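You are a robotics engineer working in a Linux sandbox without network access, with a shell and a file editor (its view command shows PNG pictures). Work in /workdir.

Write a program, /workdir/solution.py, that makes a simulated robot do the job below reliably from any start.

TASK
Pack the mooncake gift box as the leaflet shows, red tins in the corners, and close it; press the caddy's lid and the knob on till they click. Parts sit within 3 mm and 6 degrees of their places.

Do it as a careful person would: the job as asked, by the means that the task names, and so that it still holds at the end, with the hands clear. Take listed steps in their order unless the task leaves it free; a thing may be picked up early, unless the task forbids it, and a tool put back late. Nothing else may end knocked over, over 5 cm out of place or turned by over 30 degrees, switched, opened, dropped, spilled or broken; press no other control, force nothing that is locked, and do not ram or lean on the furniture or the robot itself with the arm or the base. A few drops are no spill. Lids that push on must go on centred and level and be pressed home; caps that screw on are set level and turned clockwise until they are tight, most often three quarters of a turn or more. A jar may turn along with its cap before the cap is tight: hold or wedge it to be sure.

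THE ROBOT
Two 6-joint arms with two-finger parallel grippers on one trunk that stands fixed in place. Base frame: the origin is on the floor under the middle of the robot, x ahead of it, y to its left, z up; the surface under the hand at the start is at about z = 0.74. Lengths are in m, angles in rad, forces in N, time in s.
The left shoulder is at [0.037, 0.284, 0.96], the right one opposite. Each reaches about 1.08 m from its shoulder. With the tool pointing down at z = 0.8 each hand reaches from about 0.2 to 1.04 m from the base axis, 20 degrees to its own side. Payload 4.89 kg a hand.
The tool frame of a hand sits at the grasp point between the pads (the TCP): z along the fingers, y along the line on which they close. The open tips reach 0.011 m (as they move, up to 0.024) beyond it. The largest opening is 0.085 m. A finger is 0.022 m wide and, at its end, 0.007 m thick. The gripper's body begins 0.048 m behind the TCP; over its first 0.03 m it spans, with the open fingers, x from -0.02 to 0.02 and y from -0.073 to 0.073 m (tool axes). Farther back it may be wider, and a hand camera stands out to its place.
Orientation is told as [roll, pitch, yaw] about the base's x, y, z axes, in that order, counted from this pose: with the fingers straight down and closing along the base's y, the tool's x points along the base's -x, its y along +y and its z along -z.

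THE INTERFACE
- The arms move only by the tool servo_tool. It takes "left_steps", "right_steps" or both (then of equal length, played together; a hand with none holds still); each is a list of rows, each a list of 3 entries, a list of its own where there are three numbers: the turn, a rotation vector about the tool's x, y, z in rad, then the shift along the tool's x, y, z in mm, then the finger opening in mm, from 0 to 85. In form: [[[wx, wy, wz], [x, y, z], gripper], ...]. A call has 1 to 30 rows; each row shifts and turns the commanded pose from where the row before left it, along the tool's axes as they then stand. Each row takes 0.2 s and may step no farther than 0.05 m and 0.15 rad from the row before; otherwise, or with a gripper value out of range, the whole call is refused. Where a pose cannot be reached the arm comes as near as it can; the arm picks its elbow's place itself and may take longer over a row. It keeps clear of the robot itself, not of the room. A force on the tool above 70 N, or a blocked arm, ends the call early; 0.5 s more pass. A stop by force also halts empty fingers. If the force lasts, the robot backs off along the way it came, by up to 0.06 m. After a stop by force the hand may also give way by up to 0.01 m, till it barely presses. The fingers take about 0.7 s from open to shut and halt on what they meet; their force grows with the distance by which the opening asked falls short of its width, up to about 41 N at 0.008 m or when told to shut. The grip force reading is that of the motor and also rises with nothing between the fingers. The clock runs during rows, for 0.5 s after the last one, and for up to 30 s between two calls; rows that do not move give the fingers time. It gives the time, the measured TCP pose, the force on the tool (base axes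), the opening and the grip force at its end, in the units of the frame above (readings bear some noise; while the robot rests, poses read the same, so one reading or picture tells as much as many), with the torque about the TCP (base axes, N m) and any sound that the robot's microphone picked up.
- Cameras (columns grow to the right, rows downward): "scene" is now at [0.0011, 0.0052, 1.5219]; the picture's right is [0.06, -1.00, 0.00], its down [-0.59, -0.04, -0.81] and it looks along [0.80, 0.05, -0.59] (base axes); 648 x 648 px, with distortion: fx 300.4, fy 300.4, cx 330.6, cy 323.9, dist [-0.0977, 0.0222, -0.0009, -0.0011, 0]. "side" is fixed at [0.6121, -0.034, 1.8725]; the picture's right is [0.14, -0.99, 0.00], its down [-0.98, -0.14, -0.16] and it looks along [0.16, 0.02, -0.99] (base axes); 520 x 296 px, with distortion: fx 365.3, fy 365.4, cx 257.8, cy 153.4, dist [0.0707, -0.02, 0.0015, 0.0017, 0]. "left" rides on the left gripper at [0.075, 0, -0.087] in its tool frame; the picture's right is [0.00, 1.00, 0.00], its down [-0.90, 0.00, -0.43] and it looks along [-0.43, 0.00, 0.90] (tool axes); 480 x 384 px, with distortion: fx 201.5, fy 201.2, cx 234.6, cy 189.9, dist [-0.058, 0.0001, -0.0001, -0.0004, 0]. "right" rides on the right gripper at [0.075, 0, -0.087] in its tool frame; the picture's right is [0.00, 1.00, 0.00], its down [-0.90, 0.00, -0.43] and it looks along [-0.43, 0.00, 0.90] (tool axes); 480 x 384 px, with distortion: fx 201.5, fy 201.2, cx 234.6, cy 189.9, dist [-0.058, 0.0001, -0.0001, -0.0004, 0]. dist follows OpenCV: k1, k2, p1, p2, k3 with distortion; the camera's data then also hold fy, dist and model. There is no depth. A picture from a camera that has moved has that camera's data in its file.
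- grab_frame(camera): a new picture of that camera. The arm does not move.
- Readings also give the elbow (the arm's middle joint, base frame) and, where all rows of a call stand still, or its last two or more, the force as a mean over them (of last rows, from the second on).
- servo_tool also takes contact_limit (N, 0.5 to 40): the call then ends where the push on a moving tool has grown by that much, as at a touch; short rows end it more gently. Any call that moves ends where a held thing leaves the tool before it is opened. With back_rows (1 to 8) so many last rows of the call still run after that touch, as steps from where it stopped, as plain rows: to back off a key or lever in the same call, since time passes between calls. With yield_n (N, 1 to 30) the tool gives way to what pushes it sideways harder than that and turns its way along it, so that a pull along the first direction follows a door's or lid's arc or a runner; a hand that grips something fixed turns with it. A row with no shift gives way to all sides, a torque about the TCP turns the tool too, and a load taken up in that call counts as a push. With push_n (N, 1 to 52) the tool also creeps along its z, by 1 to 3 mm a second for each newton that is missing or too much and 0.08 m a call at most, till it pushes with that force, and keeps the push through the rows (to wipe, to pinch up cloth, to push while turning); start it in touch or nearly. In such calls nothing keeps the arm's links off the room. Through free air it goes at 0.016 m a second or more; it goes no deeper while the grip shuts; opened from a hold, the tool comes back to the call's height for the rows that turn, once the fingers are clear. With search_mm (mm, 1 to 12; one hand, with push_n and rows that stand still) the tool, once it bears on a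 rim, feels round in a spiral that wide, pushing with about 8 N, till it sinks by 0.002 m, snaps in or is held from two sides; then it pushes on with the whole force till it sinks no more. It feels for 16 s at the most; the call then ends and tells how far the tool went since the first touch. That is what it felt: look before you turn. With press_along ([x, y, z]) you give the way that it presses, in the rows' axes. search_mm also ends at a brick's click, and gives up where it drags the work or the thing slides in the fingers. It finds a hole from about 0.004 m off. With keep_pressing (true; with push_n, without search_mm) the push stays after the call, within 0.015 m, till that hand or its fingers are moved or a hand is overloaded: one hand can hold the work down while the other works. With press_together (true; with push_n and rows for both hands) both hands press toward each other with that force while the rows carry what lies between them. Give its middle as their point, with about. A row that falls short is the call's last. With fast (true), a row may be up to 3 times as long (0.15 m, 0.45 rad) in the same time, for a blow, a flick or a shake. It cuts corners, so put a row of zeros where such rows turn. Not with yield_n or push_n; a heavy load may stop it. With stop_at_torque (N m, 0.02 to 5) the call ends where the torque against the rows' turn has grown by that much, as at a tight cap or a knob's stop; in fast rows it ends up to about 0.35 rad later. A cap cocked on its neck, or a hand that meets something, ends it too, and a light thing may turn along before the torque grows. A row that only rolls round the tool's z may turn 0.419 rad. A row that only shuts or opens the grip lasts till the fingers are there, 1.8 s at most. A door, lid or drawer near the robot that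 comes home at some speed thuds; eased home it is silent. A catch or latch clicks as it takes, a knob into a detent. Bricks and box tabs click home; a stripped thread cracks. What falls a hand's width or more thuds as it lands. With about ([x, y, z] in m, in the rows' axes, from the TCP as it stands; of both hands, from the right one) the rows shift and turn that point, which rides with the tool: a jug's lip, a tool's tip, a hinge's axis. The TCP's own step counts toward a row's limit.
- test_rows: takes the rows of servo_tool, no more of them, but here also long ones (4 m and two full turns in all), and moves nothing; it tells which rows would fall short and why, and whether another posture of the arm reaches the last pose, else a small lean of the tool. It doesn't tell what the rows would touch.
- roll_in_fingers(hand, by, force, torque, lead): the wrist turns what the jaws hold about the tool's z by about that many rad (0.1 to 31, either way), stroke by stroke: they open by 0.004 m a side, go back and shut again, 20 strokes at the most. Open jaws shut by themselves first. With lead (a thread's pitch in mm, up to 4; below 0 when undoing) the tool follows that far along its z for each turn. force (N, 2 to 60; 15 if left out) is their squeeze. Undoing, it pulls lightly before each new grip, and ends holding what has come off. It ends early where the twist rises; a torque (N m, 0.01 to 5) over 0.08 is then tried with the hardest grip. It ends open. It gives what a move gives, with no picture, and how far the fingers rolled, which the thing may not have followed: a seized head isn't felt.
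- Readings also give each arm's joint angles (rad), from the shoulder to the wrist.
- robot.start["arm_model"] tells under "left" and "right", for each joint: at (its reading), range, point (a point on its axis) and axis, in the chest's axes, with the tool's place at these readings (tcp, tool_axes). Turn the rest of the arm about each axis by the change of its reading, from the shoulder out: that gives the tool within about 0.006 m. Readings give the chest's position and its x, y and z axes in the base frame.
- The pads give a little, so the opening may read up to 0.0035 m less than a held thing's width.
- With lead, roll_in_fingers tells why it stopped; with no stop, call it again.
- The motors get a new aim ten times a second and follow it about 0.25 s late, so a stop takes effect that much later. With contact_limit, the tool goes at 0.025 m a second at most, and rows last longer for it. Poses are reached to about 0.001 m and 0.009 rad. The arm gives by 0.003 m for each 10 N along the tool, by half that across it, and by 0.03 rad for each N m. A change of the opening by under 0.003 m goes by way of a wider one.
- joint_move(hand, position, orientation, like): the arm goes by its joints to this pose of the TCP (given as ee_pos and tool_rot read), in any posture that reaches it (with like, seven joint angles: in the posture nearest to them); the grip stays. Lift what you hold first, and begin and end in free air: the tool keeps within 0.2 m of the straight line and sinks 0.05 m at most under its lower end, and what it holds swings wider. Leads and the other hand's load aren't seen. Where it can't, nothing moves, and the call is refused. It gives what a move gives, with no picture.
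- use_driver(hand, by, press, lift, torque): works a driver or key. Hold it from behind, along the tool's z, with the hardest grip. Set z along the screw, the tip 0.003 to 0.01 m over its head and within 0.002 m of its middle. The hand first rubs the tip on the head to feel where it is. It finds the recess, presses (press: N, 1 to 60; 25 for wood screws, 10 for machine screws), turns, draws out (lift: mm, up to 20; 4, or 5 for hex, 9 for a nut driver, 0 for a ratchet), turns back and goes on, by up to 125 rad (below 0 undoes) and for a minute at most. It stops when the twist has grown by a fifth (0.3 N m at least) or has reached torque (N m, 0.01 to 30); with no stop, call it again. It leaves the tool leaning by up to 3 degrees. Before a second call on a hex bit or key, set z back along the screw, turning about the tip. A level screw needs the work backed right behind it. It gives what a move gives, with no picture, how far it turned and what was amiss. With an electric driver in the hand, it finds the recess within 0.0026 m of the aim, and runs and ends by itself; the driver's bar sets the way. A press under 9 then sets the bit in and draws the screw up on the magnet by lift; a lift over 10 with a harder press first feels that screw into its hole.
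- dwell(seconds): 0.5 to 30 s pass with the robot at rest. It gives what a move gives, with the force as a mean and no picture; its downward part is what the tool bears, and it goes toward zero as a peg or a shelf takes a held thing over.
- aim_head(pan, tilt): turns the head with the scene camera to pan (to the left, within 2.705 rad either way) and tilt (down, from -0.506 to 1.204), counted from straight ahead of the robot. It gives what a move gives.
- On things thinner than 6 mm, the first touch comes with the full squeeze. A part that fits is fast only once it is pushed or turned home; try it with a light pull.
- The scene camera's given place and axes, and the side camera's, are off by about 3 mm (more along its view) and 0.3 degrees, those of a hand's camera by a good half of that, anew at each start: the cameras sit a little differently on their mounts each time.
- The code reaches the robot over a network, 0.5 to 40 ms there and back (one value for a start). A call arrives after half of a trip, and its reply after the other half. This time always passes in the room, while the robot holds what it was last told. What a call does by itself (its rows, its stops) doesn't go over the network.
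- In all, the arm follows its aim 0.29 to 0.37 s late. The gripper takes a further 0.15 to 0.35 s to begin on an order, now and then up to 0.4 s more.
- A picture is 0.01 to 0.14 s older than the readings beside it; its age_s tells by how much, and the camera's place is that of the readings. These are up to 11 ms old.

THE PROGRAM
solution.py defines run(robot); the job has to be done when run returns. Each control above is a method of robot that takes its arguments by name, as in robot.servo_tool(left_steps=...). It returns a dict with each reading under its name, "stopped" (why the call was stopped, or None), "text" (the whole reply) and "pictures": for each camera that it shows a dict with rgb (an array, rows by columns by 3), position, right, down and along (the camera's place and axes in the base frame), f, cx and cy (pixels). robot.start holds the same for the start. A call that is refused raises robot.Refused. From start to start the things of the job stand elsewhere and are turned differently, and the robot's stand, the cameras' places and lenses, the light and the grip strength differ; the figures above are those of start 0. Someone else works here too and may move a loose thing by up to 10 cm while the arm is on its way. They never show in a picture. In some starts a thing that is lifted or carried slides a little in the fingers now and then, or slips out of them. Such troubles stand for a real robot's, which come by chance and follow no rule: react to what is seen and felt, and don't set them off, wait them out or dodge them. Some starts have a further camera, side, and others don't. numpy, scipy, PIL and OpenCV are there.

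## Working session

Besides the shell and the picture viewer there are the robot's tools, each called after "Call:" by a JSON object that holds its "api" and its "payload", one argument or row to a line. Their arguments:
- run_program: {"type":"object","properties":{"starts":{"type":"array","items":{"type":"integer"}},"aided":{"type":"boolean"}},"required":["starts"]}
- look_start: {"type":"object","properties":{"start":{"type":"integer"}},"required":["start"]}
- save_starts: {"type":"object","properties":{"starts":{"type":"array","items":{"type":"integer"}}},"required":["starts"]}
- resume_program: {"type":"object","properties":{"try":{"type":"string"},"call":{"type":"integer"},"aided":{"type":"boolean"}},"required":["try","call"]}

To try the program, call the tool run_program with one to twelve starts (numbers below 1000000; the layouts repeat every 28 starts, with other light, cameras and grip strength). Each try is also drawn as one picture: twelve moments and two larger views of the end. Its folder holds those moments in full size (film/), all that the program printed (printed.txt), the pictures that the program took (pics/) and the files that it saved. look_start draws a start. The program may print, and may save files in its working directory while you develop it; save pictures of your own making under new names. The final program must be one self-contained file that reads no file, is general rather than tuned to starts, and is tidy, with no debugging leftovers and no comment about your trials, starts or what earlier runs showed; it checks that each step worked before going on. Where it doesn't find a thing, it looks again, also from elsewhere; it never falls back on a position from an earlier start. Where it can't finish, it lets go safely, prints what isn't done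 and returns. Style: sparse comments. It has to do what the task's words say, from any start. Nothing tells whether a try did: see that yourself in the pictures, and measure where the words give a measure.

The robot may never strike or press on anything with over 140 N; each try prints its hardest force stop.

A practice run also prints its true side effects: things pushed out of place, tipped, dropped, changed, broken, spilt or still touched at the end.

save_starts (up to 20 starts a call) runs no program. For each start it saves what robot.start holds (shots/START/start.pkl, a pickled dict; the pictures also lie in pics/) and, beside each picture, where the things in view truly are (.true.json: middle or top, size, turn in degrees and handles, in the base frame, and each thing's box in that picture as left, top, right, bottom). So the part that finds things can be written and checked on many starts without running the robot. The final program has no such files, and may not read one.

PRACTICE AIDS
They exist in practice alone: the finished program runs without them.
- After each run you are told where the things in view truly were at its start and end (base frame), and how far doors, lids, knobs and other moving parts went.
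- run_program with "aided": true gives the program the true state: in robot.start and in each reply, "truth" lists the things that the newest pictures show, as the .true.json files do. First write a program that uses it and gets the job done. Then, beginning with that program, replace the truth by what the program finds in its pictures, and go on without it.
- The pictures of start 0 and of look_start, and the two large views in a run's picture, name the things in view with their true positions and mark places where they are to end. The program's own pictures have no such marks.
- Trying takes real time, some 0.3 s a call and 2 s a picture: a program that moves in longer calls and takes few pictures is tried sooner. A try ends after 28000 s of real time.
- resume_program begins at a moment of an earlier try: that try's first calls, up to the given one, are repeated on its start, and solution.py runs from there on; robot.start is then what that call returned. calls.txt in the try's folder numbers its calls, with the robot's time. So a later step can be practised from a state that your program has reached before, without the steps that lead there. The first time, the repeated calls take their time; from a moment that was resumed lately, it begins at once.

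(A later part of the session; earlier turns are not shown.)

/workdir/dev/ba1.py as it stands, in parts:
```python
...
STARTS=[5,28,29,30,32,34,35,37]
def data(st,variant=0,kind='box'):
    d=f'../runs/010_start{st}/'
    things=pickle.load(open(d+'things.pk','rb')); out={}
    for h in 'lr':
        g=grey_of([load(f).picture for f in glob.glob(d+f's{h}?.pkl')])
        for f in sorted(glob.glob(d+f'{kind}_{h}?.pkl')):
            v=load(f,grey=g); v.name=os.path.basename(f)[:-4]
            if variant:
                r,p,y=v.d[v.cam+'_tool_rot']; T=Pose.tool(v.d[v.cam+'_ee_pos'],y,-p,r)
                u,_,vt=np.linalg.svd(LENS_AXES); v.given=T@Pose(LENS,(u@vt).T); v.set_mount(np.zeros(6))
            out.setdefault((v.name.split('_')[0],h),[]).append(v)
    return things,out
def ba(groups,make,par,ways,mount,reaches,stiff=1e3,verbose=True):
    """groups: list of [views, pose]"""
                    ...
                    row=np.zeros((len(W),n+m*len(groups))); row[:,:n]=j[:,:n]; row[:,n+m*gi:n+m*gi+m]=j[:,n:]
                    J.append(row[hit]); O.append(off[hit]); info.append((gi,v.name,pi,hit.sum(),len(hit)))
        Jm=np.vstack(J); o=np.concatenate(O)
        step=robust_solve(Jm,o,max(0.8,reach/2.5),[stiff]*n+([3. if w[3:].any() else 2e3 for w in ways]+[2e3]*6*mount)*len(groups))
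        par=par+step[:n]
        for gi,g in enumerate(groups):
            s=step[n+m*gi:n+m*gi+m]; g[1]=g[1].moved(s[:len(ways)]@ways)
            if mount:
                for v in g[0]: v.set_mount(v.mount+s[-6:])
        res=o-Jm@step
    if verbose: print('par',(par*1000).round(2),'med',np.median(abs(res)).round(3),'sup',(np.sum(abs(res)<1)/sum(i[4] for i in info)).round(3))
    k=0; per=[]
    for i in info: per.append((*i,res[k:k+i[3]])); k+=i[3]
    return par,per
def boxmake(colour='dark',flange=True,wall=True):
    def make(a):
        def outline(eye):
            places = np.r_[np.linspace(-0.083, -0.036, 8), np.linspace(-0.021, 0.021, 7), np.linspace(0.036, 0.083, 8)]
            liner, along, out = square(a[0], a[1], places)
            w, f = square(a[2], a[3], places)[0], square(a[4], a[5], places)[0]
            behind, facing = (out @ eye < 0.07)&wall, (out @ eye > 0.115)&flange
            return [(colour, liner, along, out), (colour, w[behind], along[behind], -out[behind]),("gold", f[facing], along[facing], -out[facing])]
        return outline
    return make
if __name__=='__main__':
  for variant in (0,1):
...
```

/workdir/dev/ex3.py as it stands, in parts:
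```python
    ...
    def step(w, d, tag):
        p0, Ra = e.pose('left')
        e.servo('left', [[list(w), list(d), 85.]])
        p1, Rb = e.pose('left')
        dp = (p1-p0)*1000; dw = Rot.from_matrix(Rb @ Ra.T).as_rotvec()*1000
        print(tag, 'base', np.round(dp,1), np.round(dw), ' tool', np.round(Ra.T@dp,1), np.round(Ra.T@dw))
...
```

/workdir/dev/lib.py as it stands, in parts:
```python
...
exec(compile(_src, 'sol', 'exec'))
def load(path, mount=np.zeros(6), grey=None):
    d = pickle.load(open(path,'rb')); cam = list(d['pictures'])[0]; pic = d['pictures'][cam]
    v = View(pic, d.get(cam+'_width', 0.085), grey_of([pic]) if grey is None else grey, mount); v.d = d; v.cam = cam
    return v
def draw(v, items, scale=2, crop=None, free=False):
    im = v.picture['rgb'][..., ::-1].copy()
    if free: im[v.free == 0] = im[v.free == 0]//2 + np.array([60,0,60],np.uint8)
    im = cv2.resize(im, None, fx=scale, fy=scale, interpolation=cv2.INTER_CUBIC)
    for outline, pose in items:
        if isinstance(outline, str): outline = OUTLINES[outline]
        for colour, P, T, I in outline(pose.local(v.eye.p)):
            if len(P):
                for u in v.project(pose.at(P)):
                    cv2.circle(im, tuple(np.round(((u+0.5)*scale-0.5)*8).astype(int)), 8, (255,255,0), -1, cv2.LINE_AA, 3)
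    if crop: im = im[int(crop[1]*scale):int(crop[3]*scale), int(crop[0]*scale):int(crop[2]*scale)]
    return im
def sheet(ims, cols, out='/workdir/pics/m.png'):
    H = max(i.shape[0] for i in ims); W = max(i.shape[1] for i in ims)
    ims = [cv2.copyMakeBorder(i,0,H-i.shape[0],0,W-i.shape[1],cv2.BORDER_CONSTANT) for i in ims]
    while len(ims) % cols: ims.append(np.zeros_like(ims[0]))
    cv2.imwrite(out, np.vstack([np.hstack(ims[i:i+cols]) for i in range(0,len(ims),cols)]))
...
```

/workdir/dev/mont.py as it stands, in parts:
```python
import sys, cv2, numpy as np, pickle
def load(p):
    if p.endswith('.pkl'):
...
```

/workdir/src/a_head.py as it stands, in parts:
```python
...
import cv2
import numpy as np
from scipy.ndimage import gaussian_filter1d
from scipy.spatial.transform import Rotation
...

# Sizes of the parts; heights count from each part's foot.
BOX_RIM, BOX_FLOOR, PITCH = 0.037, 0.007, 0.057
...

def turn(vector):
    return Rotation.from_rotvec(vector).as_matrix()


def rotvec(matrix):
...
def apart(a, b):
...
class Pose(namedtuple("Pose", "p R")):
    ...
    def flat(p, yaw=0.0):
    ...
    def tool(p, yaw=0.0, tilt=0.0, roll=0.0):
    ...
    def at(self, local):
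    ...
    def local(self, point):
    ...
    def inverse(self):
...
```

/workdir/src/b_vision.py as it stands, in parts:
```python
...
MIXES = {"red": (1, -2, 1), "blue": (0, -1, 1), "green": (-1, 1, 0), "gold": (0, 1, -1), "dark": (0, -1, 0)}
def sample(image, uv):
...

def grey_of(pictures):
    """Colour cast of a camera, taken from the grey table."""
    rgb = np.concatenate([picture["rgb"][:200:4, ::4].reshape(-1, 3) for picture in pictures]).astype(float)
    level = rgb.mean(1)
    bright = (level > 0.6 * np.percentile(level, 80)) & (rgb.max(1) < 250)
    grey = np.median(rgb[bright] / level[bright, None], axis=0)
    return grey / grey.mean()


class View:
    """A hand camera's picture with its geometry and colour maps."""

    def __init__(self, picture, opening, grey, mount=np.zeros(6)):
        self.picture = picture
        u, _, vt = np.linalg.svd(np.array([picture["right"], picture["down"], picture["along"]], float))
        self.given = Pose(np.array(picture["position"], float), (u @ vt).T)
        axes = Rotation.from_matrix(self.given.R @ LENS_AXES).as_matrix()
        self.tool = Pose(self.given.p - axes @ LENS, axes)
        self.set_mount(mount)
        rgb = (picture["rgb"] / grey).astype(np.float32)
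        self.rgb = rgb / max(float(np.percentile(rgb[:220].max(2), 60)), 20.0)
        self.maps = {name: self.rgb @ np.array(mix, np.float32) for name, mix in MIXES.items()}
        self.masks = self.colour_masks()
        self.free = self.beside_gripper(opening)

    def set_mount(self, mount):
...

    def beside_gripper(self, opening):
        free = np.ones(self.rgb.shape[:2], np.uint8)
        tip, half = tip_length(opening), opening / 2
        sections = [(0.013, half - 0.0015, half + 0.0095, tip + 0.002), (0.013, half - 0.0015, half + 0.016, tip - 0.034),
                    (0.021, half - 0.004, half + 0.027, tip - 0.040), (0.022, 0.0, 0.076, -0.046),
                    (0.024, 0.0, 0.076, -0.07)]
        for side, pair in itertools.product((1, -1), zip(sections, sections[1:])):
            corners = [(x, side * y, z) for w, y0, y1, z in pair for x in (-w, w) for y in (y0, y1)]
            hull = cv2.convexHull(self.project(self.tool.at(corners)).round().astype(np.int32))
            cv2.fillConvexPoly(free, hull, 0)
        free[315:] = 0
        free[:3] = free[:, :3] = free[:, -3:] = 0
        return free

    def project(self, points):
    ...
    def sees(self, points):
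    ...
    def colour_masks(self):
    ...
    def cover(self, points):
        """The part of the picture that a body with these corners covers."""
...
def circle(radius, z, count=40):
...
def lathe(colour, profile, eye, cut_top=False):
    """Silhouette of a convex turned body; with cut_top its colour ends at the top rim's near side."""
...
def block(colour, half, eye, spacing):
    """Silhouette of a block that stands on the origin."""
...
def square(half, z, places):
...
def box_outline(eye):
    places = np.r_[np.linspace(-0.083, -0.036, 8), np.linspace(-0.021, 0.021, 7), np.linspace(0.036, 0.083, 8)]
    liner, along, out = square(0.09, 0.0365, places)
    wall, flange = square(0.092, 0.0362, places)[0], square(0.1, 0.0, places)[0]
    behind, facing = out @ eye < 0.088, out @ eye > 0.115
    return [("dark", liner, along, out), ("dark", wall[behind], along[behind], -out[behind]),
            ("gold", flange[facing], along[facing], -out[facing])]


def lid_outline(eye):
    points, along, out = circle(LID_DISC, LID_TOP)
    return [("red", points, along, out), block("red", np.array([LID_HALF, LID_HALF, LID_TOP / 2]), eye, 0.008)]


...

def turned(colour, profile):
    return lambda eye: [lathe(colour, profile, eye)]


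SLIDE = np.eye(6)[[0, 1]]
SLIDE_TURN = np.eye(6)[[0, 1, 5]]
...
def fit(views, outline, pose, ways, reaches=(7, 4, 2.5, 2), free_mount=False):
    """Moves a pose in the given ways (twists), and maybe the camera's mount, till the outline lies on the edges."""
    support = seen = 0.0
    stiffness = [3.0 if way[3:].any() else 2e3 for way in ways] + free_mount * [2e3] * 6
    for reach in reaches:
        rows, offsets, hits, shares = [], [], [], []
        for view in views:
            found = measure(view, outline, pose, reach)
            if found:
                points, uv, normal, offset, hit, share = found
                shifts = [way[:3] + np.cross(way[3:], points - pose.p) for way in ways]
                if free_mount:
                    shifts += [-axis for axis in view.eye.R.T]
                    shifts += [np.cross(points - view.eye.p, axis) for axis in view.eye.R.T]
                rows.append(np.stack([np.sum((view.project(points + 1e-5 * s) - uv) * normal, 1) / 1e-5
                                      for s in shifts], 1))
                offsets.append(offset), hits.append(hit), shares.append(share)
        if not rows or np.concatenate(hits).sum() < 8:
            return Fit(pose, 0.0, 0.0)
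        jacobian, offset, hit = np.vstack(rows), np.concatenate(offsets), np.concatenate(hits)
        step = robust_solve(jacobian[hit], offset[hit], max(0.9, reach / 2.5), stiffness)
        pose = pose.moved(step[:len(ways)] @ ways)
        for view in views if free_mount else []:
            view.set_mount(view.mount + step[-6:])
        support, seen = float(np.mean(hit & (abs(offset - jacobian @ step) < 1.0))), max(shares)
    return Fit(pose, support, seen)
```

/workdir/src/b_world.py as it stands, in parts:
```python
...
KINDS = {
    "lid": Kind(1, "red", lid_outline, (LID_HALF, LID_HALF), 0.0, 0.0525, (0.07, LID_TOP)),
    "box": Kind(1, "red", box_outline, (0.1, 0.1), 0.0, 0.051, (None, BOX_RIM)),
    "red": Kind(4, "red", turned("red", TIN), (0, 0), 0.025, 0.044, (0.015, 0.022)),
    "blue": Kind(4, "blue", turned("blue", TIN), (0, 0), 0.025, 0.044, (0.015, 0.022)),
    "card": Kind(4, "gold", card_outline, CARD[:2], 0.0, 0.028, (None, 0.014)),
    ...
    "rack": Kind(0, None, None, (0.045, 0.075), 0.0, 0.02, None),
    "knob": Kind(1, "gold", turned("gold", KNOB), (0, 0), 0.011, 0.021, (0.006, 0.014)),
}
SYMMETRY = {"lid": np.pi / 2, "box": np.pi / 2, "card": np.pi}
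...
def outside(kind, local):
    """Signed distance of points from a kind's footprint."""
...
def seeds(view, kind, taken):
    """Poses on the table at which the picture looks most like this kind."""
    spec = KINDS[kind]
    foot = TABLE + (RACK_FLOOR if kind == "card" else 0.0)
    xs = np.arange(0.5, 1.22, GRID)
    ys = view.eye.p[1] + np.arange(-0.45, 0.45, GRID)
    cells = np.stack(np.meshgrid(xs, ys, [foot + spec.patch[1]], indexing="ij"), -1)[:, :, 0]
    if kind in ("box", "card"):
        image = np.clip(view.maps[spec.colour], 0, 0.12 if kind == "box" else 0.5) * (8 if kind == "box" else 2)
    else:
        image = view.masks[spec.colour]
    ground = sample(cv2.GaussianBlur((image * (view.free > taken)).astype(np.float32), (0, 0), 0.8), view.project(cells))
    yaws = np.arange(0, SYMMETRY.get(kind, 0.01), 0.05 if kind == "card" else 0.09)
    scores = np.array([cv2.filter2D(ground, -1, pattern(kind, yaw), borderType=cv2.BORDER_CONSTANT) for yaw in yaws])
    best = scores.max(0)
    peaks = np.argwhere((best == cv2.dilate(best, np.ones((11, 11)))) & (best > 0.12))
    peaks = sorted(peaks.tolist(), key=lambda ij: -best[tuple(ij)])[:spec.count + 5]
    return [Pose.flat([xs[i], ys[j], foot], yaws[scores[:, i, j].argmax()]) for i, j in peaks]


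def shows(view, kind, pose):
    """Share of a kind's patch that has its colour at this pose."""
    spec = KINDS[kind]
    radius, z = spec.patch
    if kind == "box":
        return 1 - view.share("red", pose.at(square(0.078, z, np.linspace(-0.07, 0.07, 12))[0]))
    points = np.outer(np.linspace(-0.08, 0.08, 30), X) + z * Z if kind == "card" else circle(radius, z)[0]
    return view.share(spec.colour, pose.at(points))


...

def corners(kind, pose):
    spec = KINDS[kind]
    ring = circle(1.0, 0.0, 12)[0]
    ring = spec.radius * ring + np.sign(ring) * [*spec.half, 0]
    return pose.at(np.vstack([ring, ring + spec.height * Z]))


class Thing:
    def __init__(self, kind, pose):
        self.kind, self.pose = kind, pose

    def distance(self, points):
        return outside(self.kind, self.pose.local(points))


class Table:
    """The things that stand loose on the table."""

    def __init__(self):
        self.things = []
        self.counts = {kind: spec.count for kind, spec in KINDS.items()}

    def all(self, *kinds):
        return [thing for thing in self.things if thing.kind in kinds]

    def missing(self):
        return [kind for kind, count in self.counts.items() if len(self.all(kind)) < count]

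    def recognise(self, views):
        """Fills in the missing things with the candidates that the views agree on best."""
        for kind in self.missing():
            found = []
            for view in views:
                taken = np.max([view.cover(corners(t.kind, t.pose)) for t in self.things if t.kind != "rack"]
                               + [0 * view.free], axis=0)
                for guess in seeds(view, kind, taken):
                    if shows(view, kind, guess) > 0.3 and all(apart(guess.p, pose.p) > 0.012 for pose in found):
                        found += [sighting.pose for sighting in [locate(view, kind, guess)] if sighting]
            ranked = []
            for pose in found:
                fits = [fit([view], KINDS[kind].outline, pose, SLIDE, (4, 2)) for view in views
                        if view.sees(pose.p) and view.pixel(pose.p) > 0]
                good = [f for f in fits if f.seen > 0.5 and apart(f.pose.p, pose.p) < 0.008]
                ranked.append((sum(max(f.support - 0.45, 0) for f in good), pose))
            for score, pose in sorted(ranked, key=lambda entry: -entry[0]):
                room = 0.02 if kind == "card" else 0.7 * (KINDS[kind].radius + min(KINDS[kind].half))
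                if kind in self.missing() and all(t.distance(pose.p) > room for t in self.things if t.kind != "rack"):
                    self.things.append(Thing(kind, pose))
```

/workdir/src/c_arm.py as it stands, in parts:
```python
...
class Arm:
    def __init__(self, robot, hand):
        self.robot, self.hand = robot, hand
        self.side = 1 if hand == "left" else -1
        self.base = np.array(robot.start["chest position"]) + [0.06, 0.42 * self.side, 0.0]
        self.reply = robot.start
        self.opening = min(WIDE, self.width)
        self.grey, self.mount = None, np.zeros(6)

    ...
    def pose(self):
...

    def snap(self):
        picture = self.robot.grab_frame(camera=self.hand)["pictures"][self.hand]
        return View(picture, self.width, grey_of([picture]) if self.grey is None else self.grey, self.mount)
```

```bash
cd /workdir && python - <<'E'
s=open('src/b_vision.py').read()
a=s.index("    def __init__(self, picture, opening"); b=s.index("    def beside_gripper")
s=s[:a]+'''    def __init__(self, picture, tool, lens, opening, grey):
        self.picture, self.tool, self.eye = picture, tool, tool @ lens
        rgb = (picture["rgb"] / grey).astype(np.float32)
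        self.rgb = rgb / max(float(np.percentile(rgb[:220].max(2), 60)), 20.0)
        self.maps = {name: self.rgb @ np.array(mix, np.float32) for name, mix in MIXES.items()}
        self.masks = self.colour_masks()
        self.free = self.beside_gripper(opening)

'''+s[b:]
s=s.replace("            view.set_mount(view.mount + step[-6:])","            view.eye = view.eye @ Pose(step[-6:-3], turn(step[-3:]))")
s=s.replace('''class View:''','''def eye_of(picture):
    axes = np.array([picture["right"], picture["down"], picture["along"]], float).T
    return Pose(np.array(picture["position"], float), turn(rotvec(axes)))


class View:''')
s=s.replace('''square(0.09, 0.0365, places)''','''square(0.0901, 0.0366, places)''').replace("square(0.092, 0.0362, places)","square(0.0917, 0.038, places)").replace("out @ eye < 0.088","out @ eye < 0.07")
open('src/b_vision.py','w').write(s)
s=open('src/a_head.py').read()
a=s.index("LENS = "); b=s.index("\n# Sizes")
s=s[:a]+s[b:]
open('src/a_head.py','w').write(s)
s=open('src/c_arm.py').read()
s=s.replace("self.grey, self.mount = None, np.zeros(6)","self.grey = self.lens = None")
a=s.index("    def snap(self)")
s=s[:a]+'''    def snap(self):
        picture = self.robot.grab_frame(camera=self.hand)["pictures"][self.hand]
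        if self.lens is None:
            self.grey, self.lens = grey_of(picture), self.pose.inverse() @ eye_of(picture)
        return View(picture, self.pose, self.lens, self.width, self.grey)
'''
open('src/c_arm.py','w').write(s)
s=open('src/b_vision.py').read()
s=s.replace('''def grey_of(pictures):''','''def grey_of(picture):''').replace('''np.concatenate([picture["rgb"][:200:4, ::4].reshape(-1, 3) for picture in pictures]).astype(float)''','''picture["rgb"][:200:2, ::2].reshape(-1, 3).astype(float)''')
open('src/b_vision.py','w').write(s)
s=open('dev/lib.py').read()
a=s.index("def load("); b=s.index("def draw(")
s=s[:a]+'''def load(path, lens=None, grey=None):
    d = pickle.load(open(path,'rb')); cam = list(d['pictures'])[0]; pic = d['pictures'][cam]
    r,p,y = d[cam+'_tool_rot']; T = Pose.tool(d[cam+'_ee_pos'], y, -p, r)
    if lens is None: lens = Pose(*d['lens']) if 'lens' in d else T.inverse() @ eye_of(pic)
    if grey is None: grey = d['grey'] if 'grey' in d else grey_of(pic)
    v = View(pic, T, lens, d.get(cam+'_width', 0.085), grey); v.d = d; v.cam = cam; v.name = os.path.basename(path)[:-4]; v.path = path
    return v
'''+s[b:]
s=s.replace("outline = OUTLINES[outline]","outline = KINDS[outline].outline").replace("import numpy as np\n","os.environ['OMP_NUM_THREADS']='1'\nimport numpy as np\n",1)
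open('dev/lib.py','w').write(s)
s=open('dev/ba1.py').read()
a=s.index("def data("); b=s.index("def ba(")
s=s[:a]+'''def data(st,kind,cal=None):
    d=f'../runs/010_start{st}/'
    things=pickle.load(open(d+'things.pk','rb')); out={}
    for h in 'lr':
        v0=load(d+f's{h}0.pkl'); g=grey_of(v0.picture); lens=Pose(*cal[st,h]) if cal else v0.tool.inverse()@v0.eye
        vs=[load(f,lens,g) for f in sorted(glob.glob(d+f'{kind}_{h}?.pkl'))]
        if vs: out[h]=vs
    return things,out
'''+s[b:s.index("if __name__")]
s=s.replace("v.set_mount(v.mount+s[-6:])","v.eye=v.eye@Pose(s[-6:-3],turn(s[-3:]))")
open('dev/ba1.py','w').write(s)
E
cd dev && cat > ba2.py <<'E'
from ba1 import *
cal={}
for st in STARTS:
    things,vs=data(st,'box')
    k,p,yaw=[t for t in things if t[0]=='box'][0]
    for h in 'lr':
        f=fit(vs[h],box_outline,Pose.flat(p,yaw),SLIDE_TURN,(10,7,4,3,2,2),True); v=vs[h][0]; cal[st,h]=tuple(v.tool.inverse()@v.eye); print(st,h,round(f.support,2),end='; ')
pickle.dump(cal,open('cal.pk','wb'))
E
cat > ba3.py <<'E'
from ba1 import *
import lib
cal=pickle.load(open('cal.pk','rb'))
def study(kind,make,par,mixes,colour,ways=SLIDE):
    groups=[]
    for st in STARTS:
        things,vs=data(st,kind,cal)
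        for h,v in vs.items():
            c=[t for t in things if t[0]==kind]; t=min(c,key=lambda t:np.hypot(*(t[1][:2]-v[0].tool.p[:2])))
            f=fit(v,make(np.array(par)),Pose.flat(t[1],t[2]),ways,(10,7,4,3))
            if f.support>0.4: groups.append([v,f.pose])
    print(kind,len(groups))
    for mix in mixes:
        for vs,_ in groups:
            for v in vs: v.maps[colour]=v.rgb@np.array(mix,np.float32)
        print('  ',mix,end=' ')
        p,per=ba(groups,make,par,ways,False,(3,2.5,2,2),stiff=3e4)
        d=[(fit([v],make(p),g[1],ways,(4,2.5,2)).pose.p-g[1].p)[:2]*1000 for g in groups for v in g[0]]
        print('        single-view rms',np.sqrt(np.mean(np.square(d))).round(2),'max',np.abs(d).max().round(2))
lat=lambda c:(lambda a:(lambda e:[lathe(c,[(a[0],0),(a[1],a[2]),(a[3],a[4])],e)] if a[0]==a[1] else [lathe(c,[(a[0],0),(a[0],a[2]),(a[3],a[4])],e)]))
which=sys.argv[1:]
if 'red' in which: study('red',lat('red'),[.0243,0,.0415,.022,.044],[(1,-2,1),(0.5,-1.5,0.5),(0.3,-1,0),(0,-1,0)],'red')
if 'blue' in which: study('blue',lat('blue'),[.0243,0,.0415,.022,.044],[(0,-1,1),(-1,0,1),(-1,0,.5),(-.5,-.5,.5),(-1,0,0)],'blue')
if 'cap' in which: study('cap',lat('green'),[.0246,0,.0108,.0234,.012],[(-1,1,0),(-1,.6,0),(-1,.3,0),(-1,0,0)],'green')
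if 'knob' in which: study('knob',lambda a:(lambda e:[lathe('gold',[(a[0],a[1]),(a[0],a[2])],e)]),[.0107,.008,.0195],[(0,1,-1),(0,.7,-1),(0,.4,-1),(0,0,-1)],'gold')
if 'caddy' in which: study('caddy',lambda a:(lambda e:[lathe('green',[(a[0],0),(a[0],a[1])],e,True),('gold',*(lambda P,T,O:(P,T,-O))(*circle(a[2],a[3])))]),[.024,.0305,.0195,.0395],[(-1,1,0),(-1,.6,0),(-1,.3,0)],'green')
if 'lid' in which: study('lid',lambda a:(lambda e:[('red',*circle(a[0],a[1])),block('red',np.array([a[2],a[2],a[3]/2]),e,.008)]),[.037,.0525,.096,.0525],[(1,-2,1),(0.5,-1.5,0.5),(0.3,-1,0),(0,-1,0)],'red',SLIDE_TURN)
if 'card' in which: study('card',lambda a:(lambda e:[block('gold',np.array([a[0],a[1],a[2]/2]),e,.006)]),[.089,.001,.028],[(0,1,-1),(.5,.5,-1),(0,.7,-1),(0,.4,-1)],'gold',SLIDE_TURN)
E
timeout 200 python ba2.py; echo; timeout 500 python ba3.py red blue cap knob caddy lid card
```

```text
5 l 0.9; 5 r 0.96; 28 l 0.98; 28 r 0.99; 29 l 0.99; 29 r 0.97; 30 l 0.97; 30 r 0.98; 32 l 0.84; 32 r 0.97; 34 l 0.98; 34 r 1.0; 35 l 0.97; 35 r 0.98; 37 l 0.98; 37 r 0.99; 
red 8
   (1, -2, 1) par [24.85  0.   43.5  24.92 43.14] med 0.297 sup 0.763
        single-view rms 0.17 max 0.68
   (0.5, -1.5, 0.5) par [24.03  0.   44.82 23.36 44.63] med 0.411 sup 0.907
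        single-view rms 0.28 max 0.77
   (0.3, -1, 0) par [24.04  0.   44.69 23.29 44.63] med 0.41 sup 0.91
        single-view rms 0.29 max 0.83
   (0, -1, 0) par [24.05  0.   44.66 23.31 44.59] med 0.419 sup 0.898
        single-view rms 0.3 max 0.86
blue 2
   (0, -1, 1) par [24.92  0.   43.67 24.92 43.1 ] med 0.355 sup 0.73
        single-view rms 0.2 max 0.45
   (-1, 0, 1) par [23.86  0.   45.41 20.72 43.01] med 0.462 sup 0.818
        single-view rms 0.35 max 0.65
   (-1, 0, 0.5) par [23.81  0.   37.27 25.24 43.73] med 0.388 sup 0.553
        single-view rms 0.39 max 0.88
   (-0.5, -0.5, 0.5) par [23.96  0.   44.9  23.42 44.41] med 0.447 sup 0.861
        single-view rms 0.4 max 0.77
   (-1, 0, 0) par [23.97  0.   44.78 23.3  44.4 ] med 0.441 sup 0.855
        single-view rms 0.44 max 0.84
cap 7
   (-1, 1, 0) par [24.06  0.   11.05 23.49 11.48] med 0.227 sup 0.893
        single-view rms 0.23 max 0.5
   (-1, 0.6, 0) par [24.61  0.   10.55 23.32 11.93] med 0.197 sup 0.986
        single-view rms 0.17 max 0.43
   (-1, 0.3, 0) par [24.72  0.   10.47 23.4  12.  ] med 0.201 sup 0.988
        single-view rms 0.18 max 0.43
   (-1, 0, 0) par [24.78  0.   10.44 23.4  12.  ] med 0.208 sup 0.983
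        single-view rms 0.19 max 0.49
knob 8
   (0, 1, -1) par [10.29  5.17 20.51] med 0.279 sup 0.832
        single-view rms 0.26 max 0.71
   (0, 0.7, -1) par [10.58  8.   20.28] med 0.213 sup 0.92
        single-view rms 0.2 max 0.66
   (0, 0.4, -1) par [10.74  8.31 20.12] med 0.222 sup 0.912
        single-view rms 0.18 max 0.58
   (0, 0, -1) par [10.83  8.41 20.02] med 0.224 sup 0.882
        single-view rms 0.18 max 0.55
caddy 8
   (-1, 1, 0) par [23.8  30.35 19.16 40.02] med 0.206 sup 0.799
        single-view rms 0.15 max 0.44
   (-1, 0.6, 0) par [24.01 30.62 19.16 40.  ] med 0.195 sup 0.912
        single-view rms 0.16 max 0.38
   (-1, 0.3, 0) par [24.02 30.61 19.16 40.  ] med 0.193 sup 0.919
        single-view rms 0.15 max 0.37
lid 8
   (1, -2, 1) par [37.69 54.1  95.96 52.94] med 0.183 sup 0.982
        single-view rms 0.13 max 0.36
   (0.5, -1.5, 0.5) par [37.59 54.04 96.09 52.82] med 0.159 sup 0.995
        single-view rms 0.12 max 0.25
   (0.3, -1, 0) par [37.57 54.03 96.12 52.8 ] med 0.164 sup 0.992
        single-view rms 0.12 max 0.25
   (0, -1, 0) par [37.56 54.02 96.13 52.78] med 0.167 sup 0.989
        single-view rms 0.12 max 0.26
card 8
   (0, 1, -1) par [89.01  1.47 28.1 ] med 0.217 sup 0.933
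        single-view rms 0.17 max 0.34
   (0.5, 0.5, -1) par [89.04  1.44 28.13] med 0.199 sup 0.932
        single-view rms 0.17 max 0.31
   (0, 0.7, -1) par [89.01  1.88 28.14] med 0.382 sup 0.823
        single-view rms 0.23 max 0.62
   (0, 0.4, -1) par [89.49  2.16 22.84] med 0.398 sup 0.712
        single-view rms 0.34 max 1.3
```

```bash
cd /workdir/dev && sed -i 's/^MIXES = .*/MIXES = {"red": (0.6, -1.6, 0.6), "blue": (-0.7, -0.3, 0.6), "green": (-1, 0.5, 0), "gold": (0.4, 0.6, -1),\n         "brass": (0, 0.55, -1), "dark": (0, -1, 0)}/' ../src/b_vision.py && cat >> ba3.py <<'E'
two=lambda c:(lambda a:(lambda e:[lathe(c,[(a[0],0),(a[1],0.031),(a[1],a[2]),(a[3],a[4])],e)]))
if 'red2' in which: study('red',two('red'),[.0236,.0249,.043,.024,.044],[(.6,-1.6,.6),(.8,-1.8,.8),(0.3,-1,0)],'red')
if 'blue2' in which: study('blue',two('blue'),[.0236,.0249,.043,.024,.044],[(-.7,-.3,.6),(-.7,-.3,.8),(-.5,-.5,.8),(-1,0,0)],'blue')
E
timeout 500 python ba3.py red2 blue2; cd ..;  python dev/mont.py pics/m.png 4 4 runs/010_start{28,35}/{red_r1,blue_r1}.pkl:180,90,290,200 runs/010_start{28,35}/knob_l1.pkl:180,90,290,200 runs/010_start28/{caddy_l1,lid_l1}.pkl:180,90,290,200
```

```text
red 8
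   (0.6, -1.6, 0.6) par [23.6  24.8  43.48 24.2  43.9 ] med 0.172 sup 0.997
        single-view rms 0.14 max 0.28
   (0.8, -1.8, 0.8) par [23.54 24.76 43.64 24.43 43.79] med 0.167 sup 0.997
        single-view rms 0.14 max 0.29
   (0.3, -1, 0) par [23.64 24.83 43.33 24.1  43.91] med 0.178 sup 0.997
        single-view rms 0.14 max 0.31
blue 8
   (-0.7, -0.3, 0.6) par [23.62 24.78 43.57 23.8  44.56] med 0.168 sup 0.99
        single-view rms 0.16 max 0.51
   (-0.7, -0.3, 0.8) par [23.57 24.73 43.83 24.06 44.4 ] med 0.166 sup 0.991
        single-view rms 0.16 max 0.48
   (-0.5, -0.5, 0.8) par [23.57 24.73 43.81 24.06 44.39] med 0.168 sup 0.991
        single-view rms 0.16 max 0.49
   (-1, 0, 0) par [23.66 24.82 43.39 23.39 44.71] med 0.174 sup 0.987
        single-view rms 0.16 max 0.52
```

View /workdir/pics/m.png

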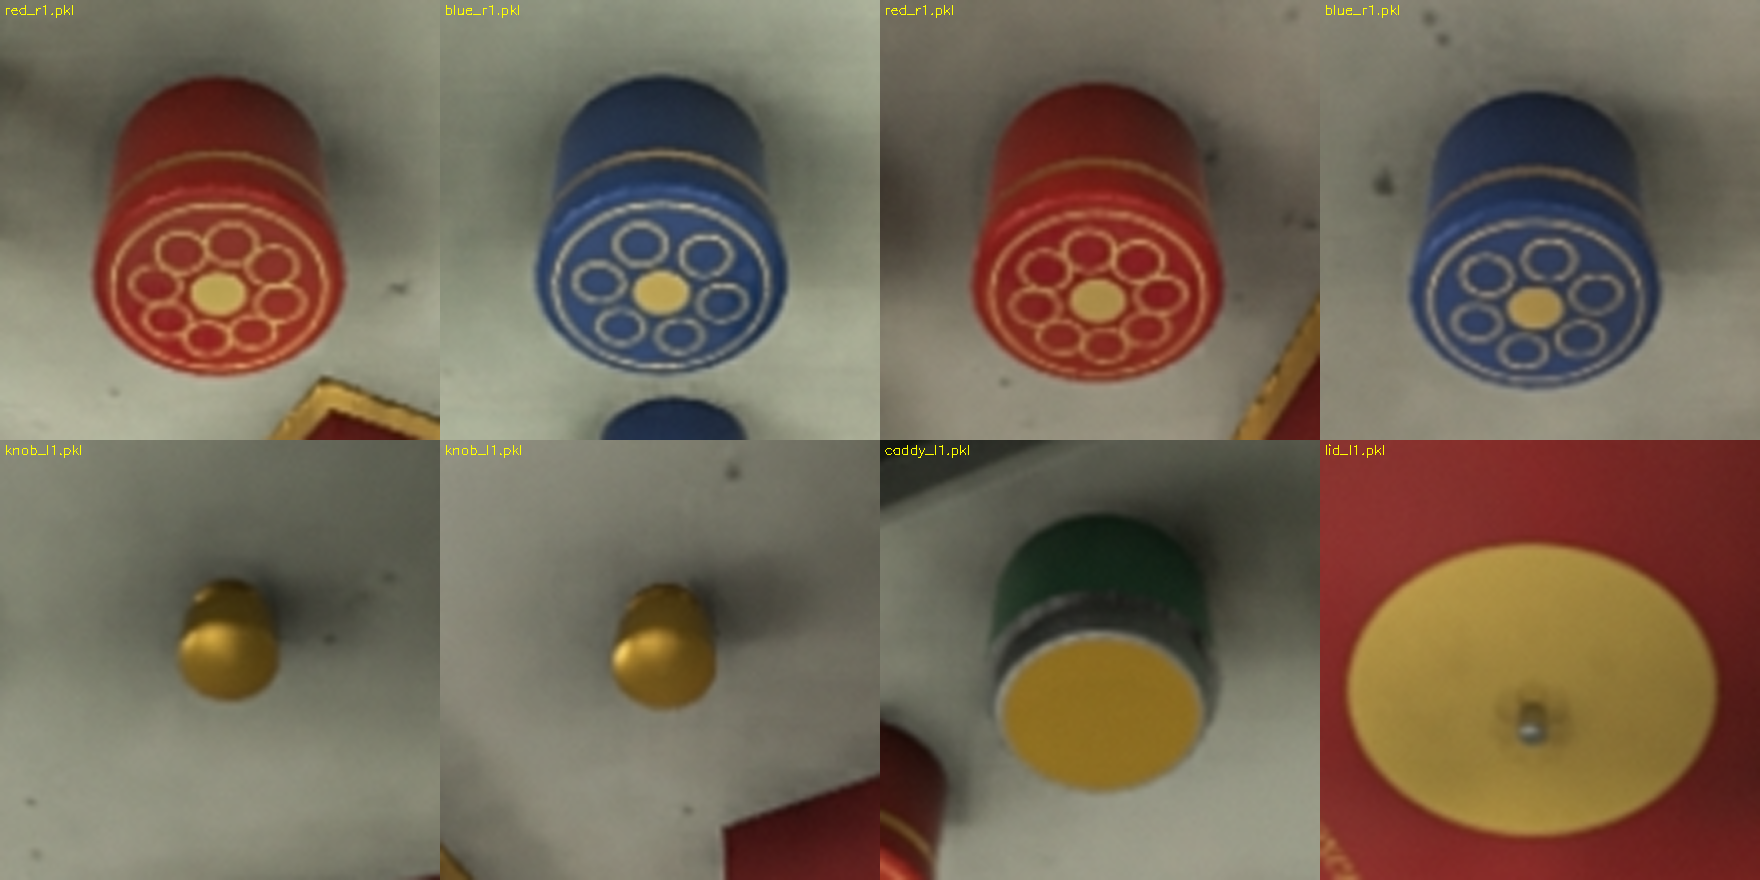

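```bash
cd /workdir && df -h . | tail -1 && python - <<'E'
s=open('src/a_head.py').read()
a=s.index("# Sizes of"); b=s.index("def turn(")
s=s[:a]+'''# Sizes of the parts; profiles are (radius, height), and heights count from each part's foot.
BOX_RIM, BOX_FLOOR, PITCH = 0.037, 0.007, 0.057
CARD = np.array([0.089, 0.0013, 0.028])
RACK_FLOOR = 0.005
TIN = [(0.0236, 0.0), (0.0248, 0.031), (0.0248, 0.0435), (0.024, 0.0441)]
TIN_DOT = (0.0055, 0.0442)
CAP = [(0.0246, 0.0), (0.0246, 0.0105), (0.0233, 0.012)]
CADDY, CADDY_TOP, CAP_SEAT = [(0.024, 0.0), (0.024, 0.0306)], (0.0192, 0.040), 0.032
TEA = [(0.024, 0.0), (0.0246, 0.032), (0.0246, 0.0425), (0.0233, 0.044)]
KNOB = [(0.0075, 0.0), (0.0106, 0.008), (0.0106, 0.0202)]
LID_HALF, LID_TOP, LID_DISC, LID_SEAT = 0.096, 0.0528, (0.0376, 0.054), 0.004


'''+s[b:]
open('src/a_head.py','w').write(s)
s=open('src/b_vision.py').read()
s=s.replace("circle(LID_DISC, LID_TOP)","circle(*LID_DISC)")
s=s.replace('''def turned(colour''','''def tin_outline(colour):
    points, along, out = circle(*TIN_DOT, count=16)
    return lambda eye: [lathe(colour, TIN, eye), (colour, points, along, out)]


def turned(colour''')
open('src/b_vision.py','w').write(s)
s=open('src/b_world.py').read()
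s=s.replace('turned("red", TIN)','tin_outline("red")').replace('turned("blue", TIN)','tin_outline("blue")').replace('turned("gold", KNOB)','turned("brass", KNOB)')
s=s.replace('''image = np.clip(view.maps[spec.colour], 0, 0.12 if kind == "box" else 0.5) * (8 if kind == "box" else 2)''','''image = np.clip(view.rgb @ np.float32([8, -16, 8]) if kind == "box" else 2 * view.maps["gold"], 0, 1)''')
a=s.index("def shows("); b=s.index("def corners(")
s=s[:a]+'''def patch(kind):
    radius, z = KINDS[kind].patch
    if kind == "box":
        return square(0.088, z, np.linspace(-0.07, 0.07, 12))[0]
    if kind == "card":
        return np.outer(np.linspace(-0.084, 0.084, 30), X) + z * Z
    return circle(radius, z)[0]


def shows(view, kind, pose):
    """Share of a kind's patch that has the right colour at this pose."""
    share = view.share(KINDS[kind].colour, pose.at(patch(kind)))
    return 1 - share if kind == "box" else share


def slid_to_ends(view, pose):
    """Slides a divider along itself to where its colour ends on both sides."""
    slides = np.arange(-0.03, 0.0301, 0.002)
    places = np.outer([1, -1], CARD[0] + np.array([-0.007, -0.003, 0.003, 0.007]))
    points = pose.at((slides[:, None, None] + places)[..., None] * X + CARD[2] / 2 * Z)
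    gold = sample(view.maps["gold"], view.project(points)) @ [1, 1, -1, -1] * view.sees(points).all(-1)
    return pose @ Pose.flat(slides[np.argmax(gold.sum(1) - abs(slides))] * X)


def locate(view, kind, guess):
    """Fits a standing thing near the guess; None unless the picture bears it out."""
    ways = SLIDE_TURN if kind in SYMMETRY else SLIDE
    if kind == "card":
        guess = slid_to_ends(view, fit([view], card_outline, guess, ways, (5, 3)).pose)
    found = fit([view], KINDS[kind].outline, guess, ways)
    if found.support > 0.6 and found.seen > 0.45 and shows(view, kind, found.pose) > 0.55:
        return found


def notches(view, pose):
    """How much darker a divider's top edge is where slots would open."""
    places = np.outer([1, -1], PITCH / 2 + np.array([-0.011, -0.008, -0.0008, 0.0008, 0.008, 0.011]))
    points = pose.at(places[..., None] * X + CARD[2] * Z)
    light = sample(view.rgb[..., 0], view.project(points))[view.sees(points).all(1)]
    return [1 - row[2:4].mean() / row[[0, 1, 4, 5]].mean() for row in light]


'''+s[b:]
a=s.index("class Thing:")
s=s[:a]+'''class Thing:
    def __init__(self, kind, pose):
        self.kind, self.pose = kind, pose
        self.view = None

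    def distance(self, points):
        return outside(self.kind, self.pose.local(points))

    @property
    def top(self):
        return self.pose.p[2] + KINDS[self.kind].height


class Table:
    """The things that stand loose on the table."""

    def __init__(self):
        self.things = []
        self.counts = {kind: spec.count for kind, spec in KINDS.items()}

    def all(self, *kinds):
        return [thing for thing in self.things if thing.kind in kinds]

    def add(self, thing):
        self.things.append(thing)
        self.counts[thing.kind] += 1

    def remove(self, thing):
        self.things.remove(thing)
        self.counts[thing.kind] -= 1

    def missing(self):
        return [kind for kind, count in self.counts.items() if len(self.all(kind)) < count]

    def covered(self, view, but=None):
        covers = [view.cover(corners(t.kind, t.pose)) for t in self.things if t is not but and t.kind != "rack"]
        return np.max(covers + [0 * view.free], axis=0)

    def recognise(self, views):
        """Fills in the missing things with the candidates that the views agree on best."""
        for kind in self.missing():
            found = []
            for view in views:
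                for guess in seeds(view, kind, self.covered(view)):
                    if shows(view, kind, guess) > 0.3 and all(apart(guess.p, pose.p) > 0.006 for pose in found):
                        found += [sighting.pose for sighting in [locate(view, kind, guess)] if sighting]
            scores = []
            for pose in found:
                sightings = [(view, locate(view, kind, pose)) for view in views if view.sees(pose.p)]
                scores.append(sum((s.support - 0.5) * s.seen / (1 + (apart(s.pose.p, pose.p) / 0.005) ** 2)
                                  for view, s in sightings if s))
            room = 0.02 if kind == "card" else 0.7 * (KINDS[kind].radius + min(KINDS[kind].half))
            for pose in (found[k] for k in np.argsort(scores)[::-1]):
                if kind in self.missing() and all(t.distance(pose.p) > room for t in self.things if t.kind != "rack"):
                    self.things.append(Thing(kind, pose))

    def update(self, view, wanted=None):
        """Measures the things nearby anew, and forgets those that are not where they were."""
        for thing in list(self.things):
            if thing.kind == "rack" or (apart(view.eye.p, thing.pose.p) > 0.25 and thing is not wanted):
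                continue
            found = locate(view, thing.kind, thing.pose)
            if found and (found.support > 0.75 or thing is wanted):
                thing.pose, thing.view = found.pose, view
            elif thing is wanted or (not found and self.gone(view, thing)):
                self.things.remove(thing)
        self.recognise([view])

    def gone(self, view, thing):
        points = thing.pose.at(patch(thing.kind))
        glare = apart(view.eye.p, thing.pose.p) < 0.4 * (view.eye.p[2] - thing.top)
        if glare or not view.sees(points).all() or sample(self.covered(view, thing), view.project(points)[None]).any():
            return False
        return shows(view, thing.kind, thing.pose) < 0.15
'''
open('src/b_world.py','w').write(s)
E
cd dev && cat > det.py <<'E'
from lib import *
import time
NAMES={'lotus mooncake tin':'red','bean mooncake tin':'blue','slotted card divider':'card','mooncake box base':'box','mooncake box lid':'lid','tea caddy':'caddy','tea caddy lid':'cap'}
def truth(st):
    p=f'../shots/{int(st)%28}/pics/000_scene.true.json'
    return json.load(open(p))['things'] if os.path.exists(p) else None
allims=[]; out={}
for a in sys.argv[1:]:
    run,st=a.split(':')
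    fs=sorted(glob.glob(f'../runs/{run}_start{st}/s*.pkl'))
    gs={}
    for f in fs:
        v=load(f); gs.setdefault(v.cam,(v.tool.inverse()@v.eye,grey_of(v.picture)))
    vs=[load(f,*gs[load(f).cam]) for f in fs]
    t0=time.time(); T=Table(); T.recognise(vs)
    print('start',st,'time',round(time.time()-t0,1),'missing',T.missing(),end=' ')
    tr=truth(st)
    if tr:
        print([round(1000*min(apart(t.pose.p,np.array(x['centre'])) for t in T.all(NAMES[x['name']]))) for x in tr if x['name'] in NAMES],end='')
    cards=sorted(T.all('card'),key=lambda t:t.pose.p[0])
    print(' along',[round(1000*cards[0].pose.local(c.pose.p)[0]) for c in cards],'notch',[np.round(np.median(sum([notches(v,s.pose) for v in vs for s in [locate(v,'card',c.pose)] if s],[])),2).item() for c in cards])
    for i in (0,5): allims.append(draw(vs[i],[(KINDS[t.kind].outline,t.pose) for t in T.things],1)[:300])
    pickle.dump([(t.kind,t.pose.p,t.pose.yaw) for t in T.things],open(f'layout{int(st)%28}.pk','wb'))
sheet(allims,4)
E
(timeout 500 python det.py 007:{0,1,2,4,5,6,7,9,36,39} > a.txt &  timeout 500 python det.py 007:{40,41} 010:{5,28,29,30,32,34,35,37} > b.txt; wait; cat a.txt b.txt)
```

```text
/dev/vda        252G  1.9G   80G   3% /
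start 0 time 21.8 missing []  along [0, 0, 1, 1] notch [0.11999999731779099, 0.15000000596046448, -0.029999999329447746, 0.009999999776482582]
start 1 time 20.4 missing []  along [0, -3, 1, 0] notch [0.20999999344348907, 0.10999999940395355, -0.009999999776482582, -0.029999999329447746]
start 2 time 21.2 missing []  along [0, 0, 0, 0] notch [0.17000000178813934, 0.17000000178813934, -0.009999999776482582, -0.05000000074505806]
start 4 time 18.8 missing []  along [0, 0, 0, -3] notch [0.28999999165534973, 0.3400000035762787, 0.05000000074505806, 0.029999999329447746]
start 5 time 21.3 missing []  along [0, 12, 12, 12] notch [0.17000000178813934, 0.10000000149011612, -0.0, -0.03999999910593033]
start 6 time 20.0 missing []  along [0, -3, -3, -2] notch [0.33000001311302185, 0.2800000011920929, -0.029999999329447746, 0.0]
start 7 time 14.7 missing []  along [0, -3, 0, 5] notch [0.30000001192092896, 0.3199999928474426, 0.009999999776482582, 0.0]
start 9 time 15.2 missing []  along [0, 0, 11, 0] notch [0.1899999976158142, 0.25999999046325684, -0.019999999552965164, 0.03999999910593033]
start 36 time 14.6 missing [] [3, 1, 1, 2, 2, 2, 4, 1, 5, 1, 2, 3, 3, 5, 4, 3] along [0, -1, 1, 1] notch [0.2800000011920929, 0.23000000417232513, 0.009999999776482582, -0.0]
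start 39 time 14.7 missing [] [2, 3, 3, 3, 3, 3, 4, 3, 3, 3, 3, 2, 3, 2, 3, 2] along [0, 1, 1, 1] notch [0.1599999964237213, -0.05000000074505806, -0.009999999776482582, 0.009999999776482582]
start 40 time 23.2 missing [] [0, 1, 2, 2, 1, 2, 1, 2, 2, 2, 3, 1, 2, 3, 1, 5] along [0, 0, 1, 1] notch [0.23000000417232513, 0.23999999463558197, -0.019999999552965164, -0.019999999552965164]
start 41 time 21.9 missing [] [2, 1, 3, 1, 3, 1, 1, 1, 1, 1, 1, 2, 1, 2, 4, 3] along [0, 2, -1, -1] notch [0.23000000417232513, 0.1899999976158142, -0.0, -0.0]
start 5 time 22.0 missing []  along [0, -2, -2, 1] notch [0.14000000059604645, 0.2199999988079071, -0.03999999910593033, 0.019999999552965164]
start 28 time 20.4 missing []  along [0, 0, -2, 1] notch [0.1599999964237213, 0.15000000596046448, 0.009999999776482582, 0.009999999776482582]
start 29 time 21.7 missing []  along [0, -1, 0, 1] notch [0.18000000715255737, 0.17000000178813934, -0.019999999552965164, 0.05000000074505806]
start 30 time 16.3 missing []  along [0, 1, 2, 0] notch [0.07000000029802322, 0.25, -0.009999999776482582, -0.009999999776482582]
start 32 time 14.6 missing []  along [0, 3, 3, -1] notch [0.38999998569488525, 0.4099999964237213, 0.05000000074505806, 0.019999999552965164]
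start 34 time 15.5 missing []  along [0, 0, -1, 1] notch [0.20999999344348907, 0.23999999463558197, 0.0, 0.0]
start 35 time 13.1 missing []  along [0, -4, 0, 0] notch [0.23999999463558197, 0.4099999964237213, 0.03999999910593033, 0.03999999910593033]
start 37 time 14.8 missing []  along [0, 5, 12, 4] notch [0.3100000023841858, 0.36000001430511475, -0.03999999910593033, -0.03999999910593033]
```

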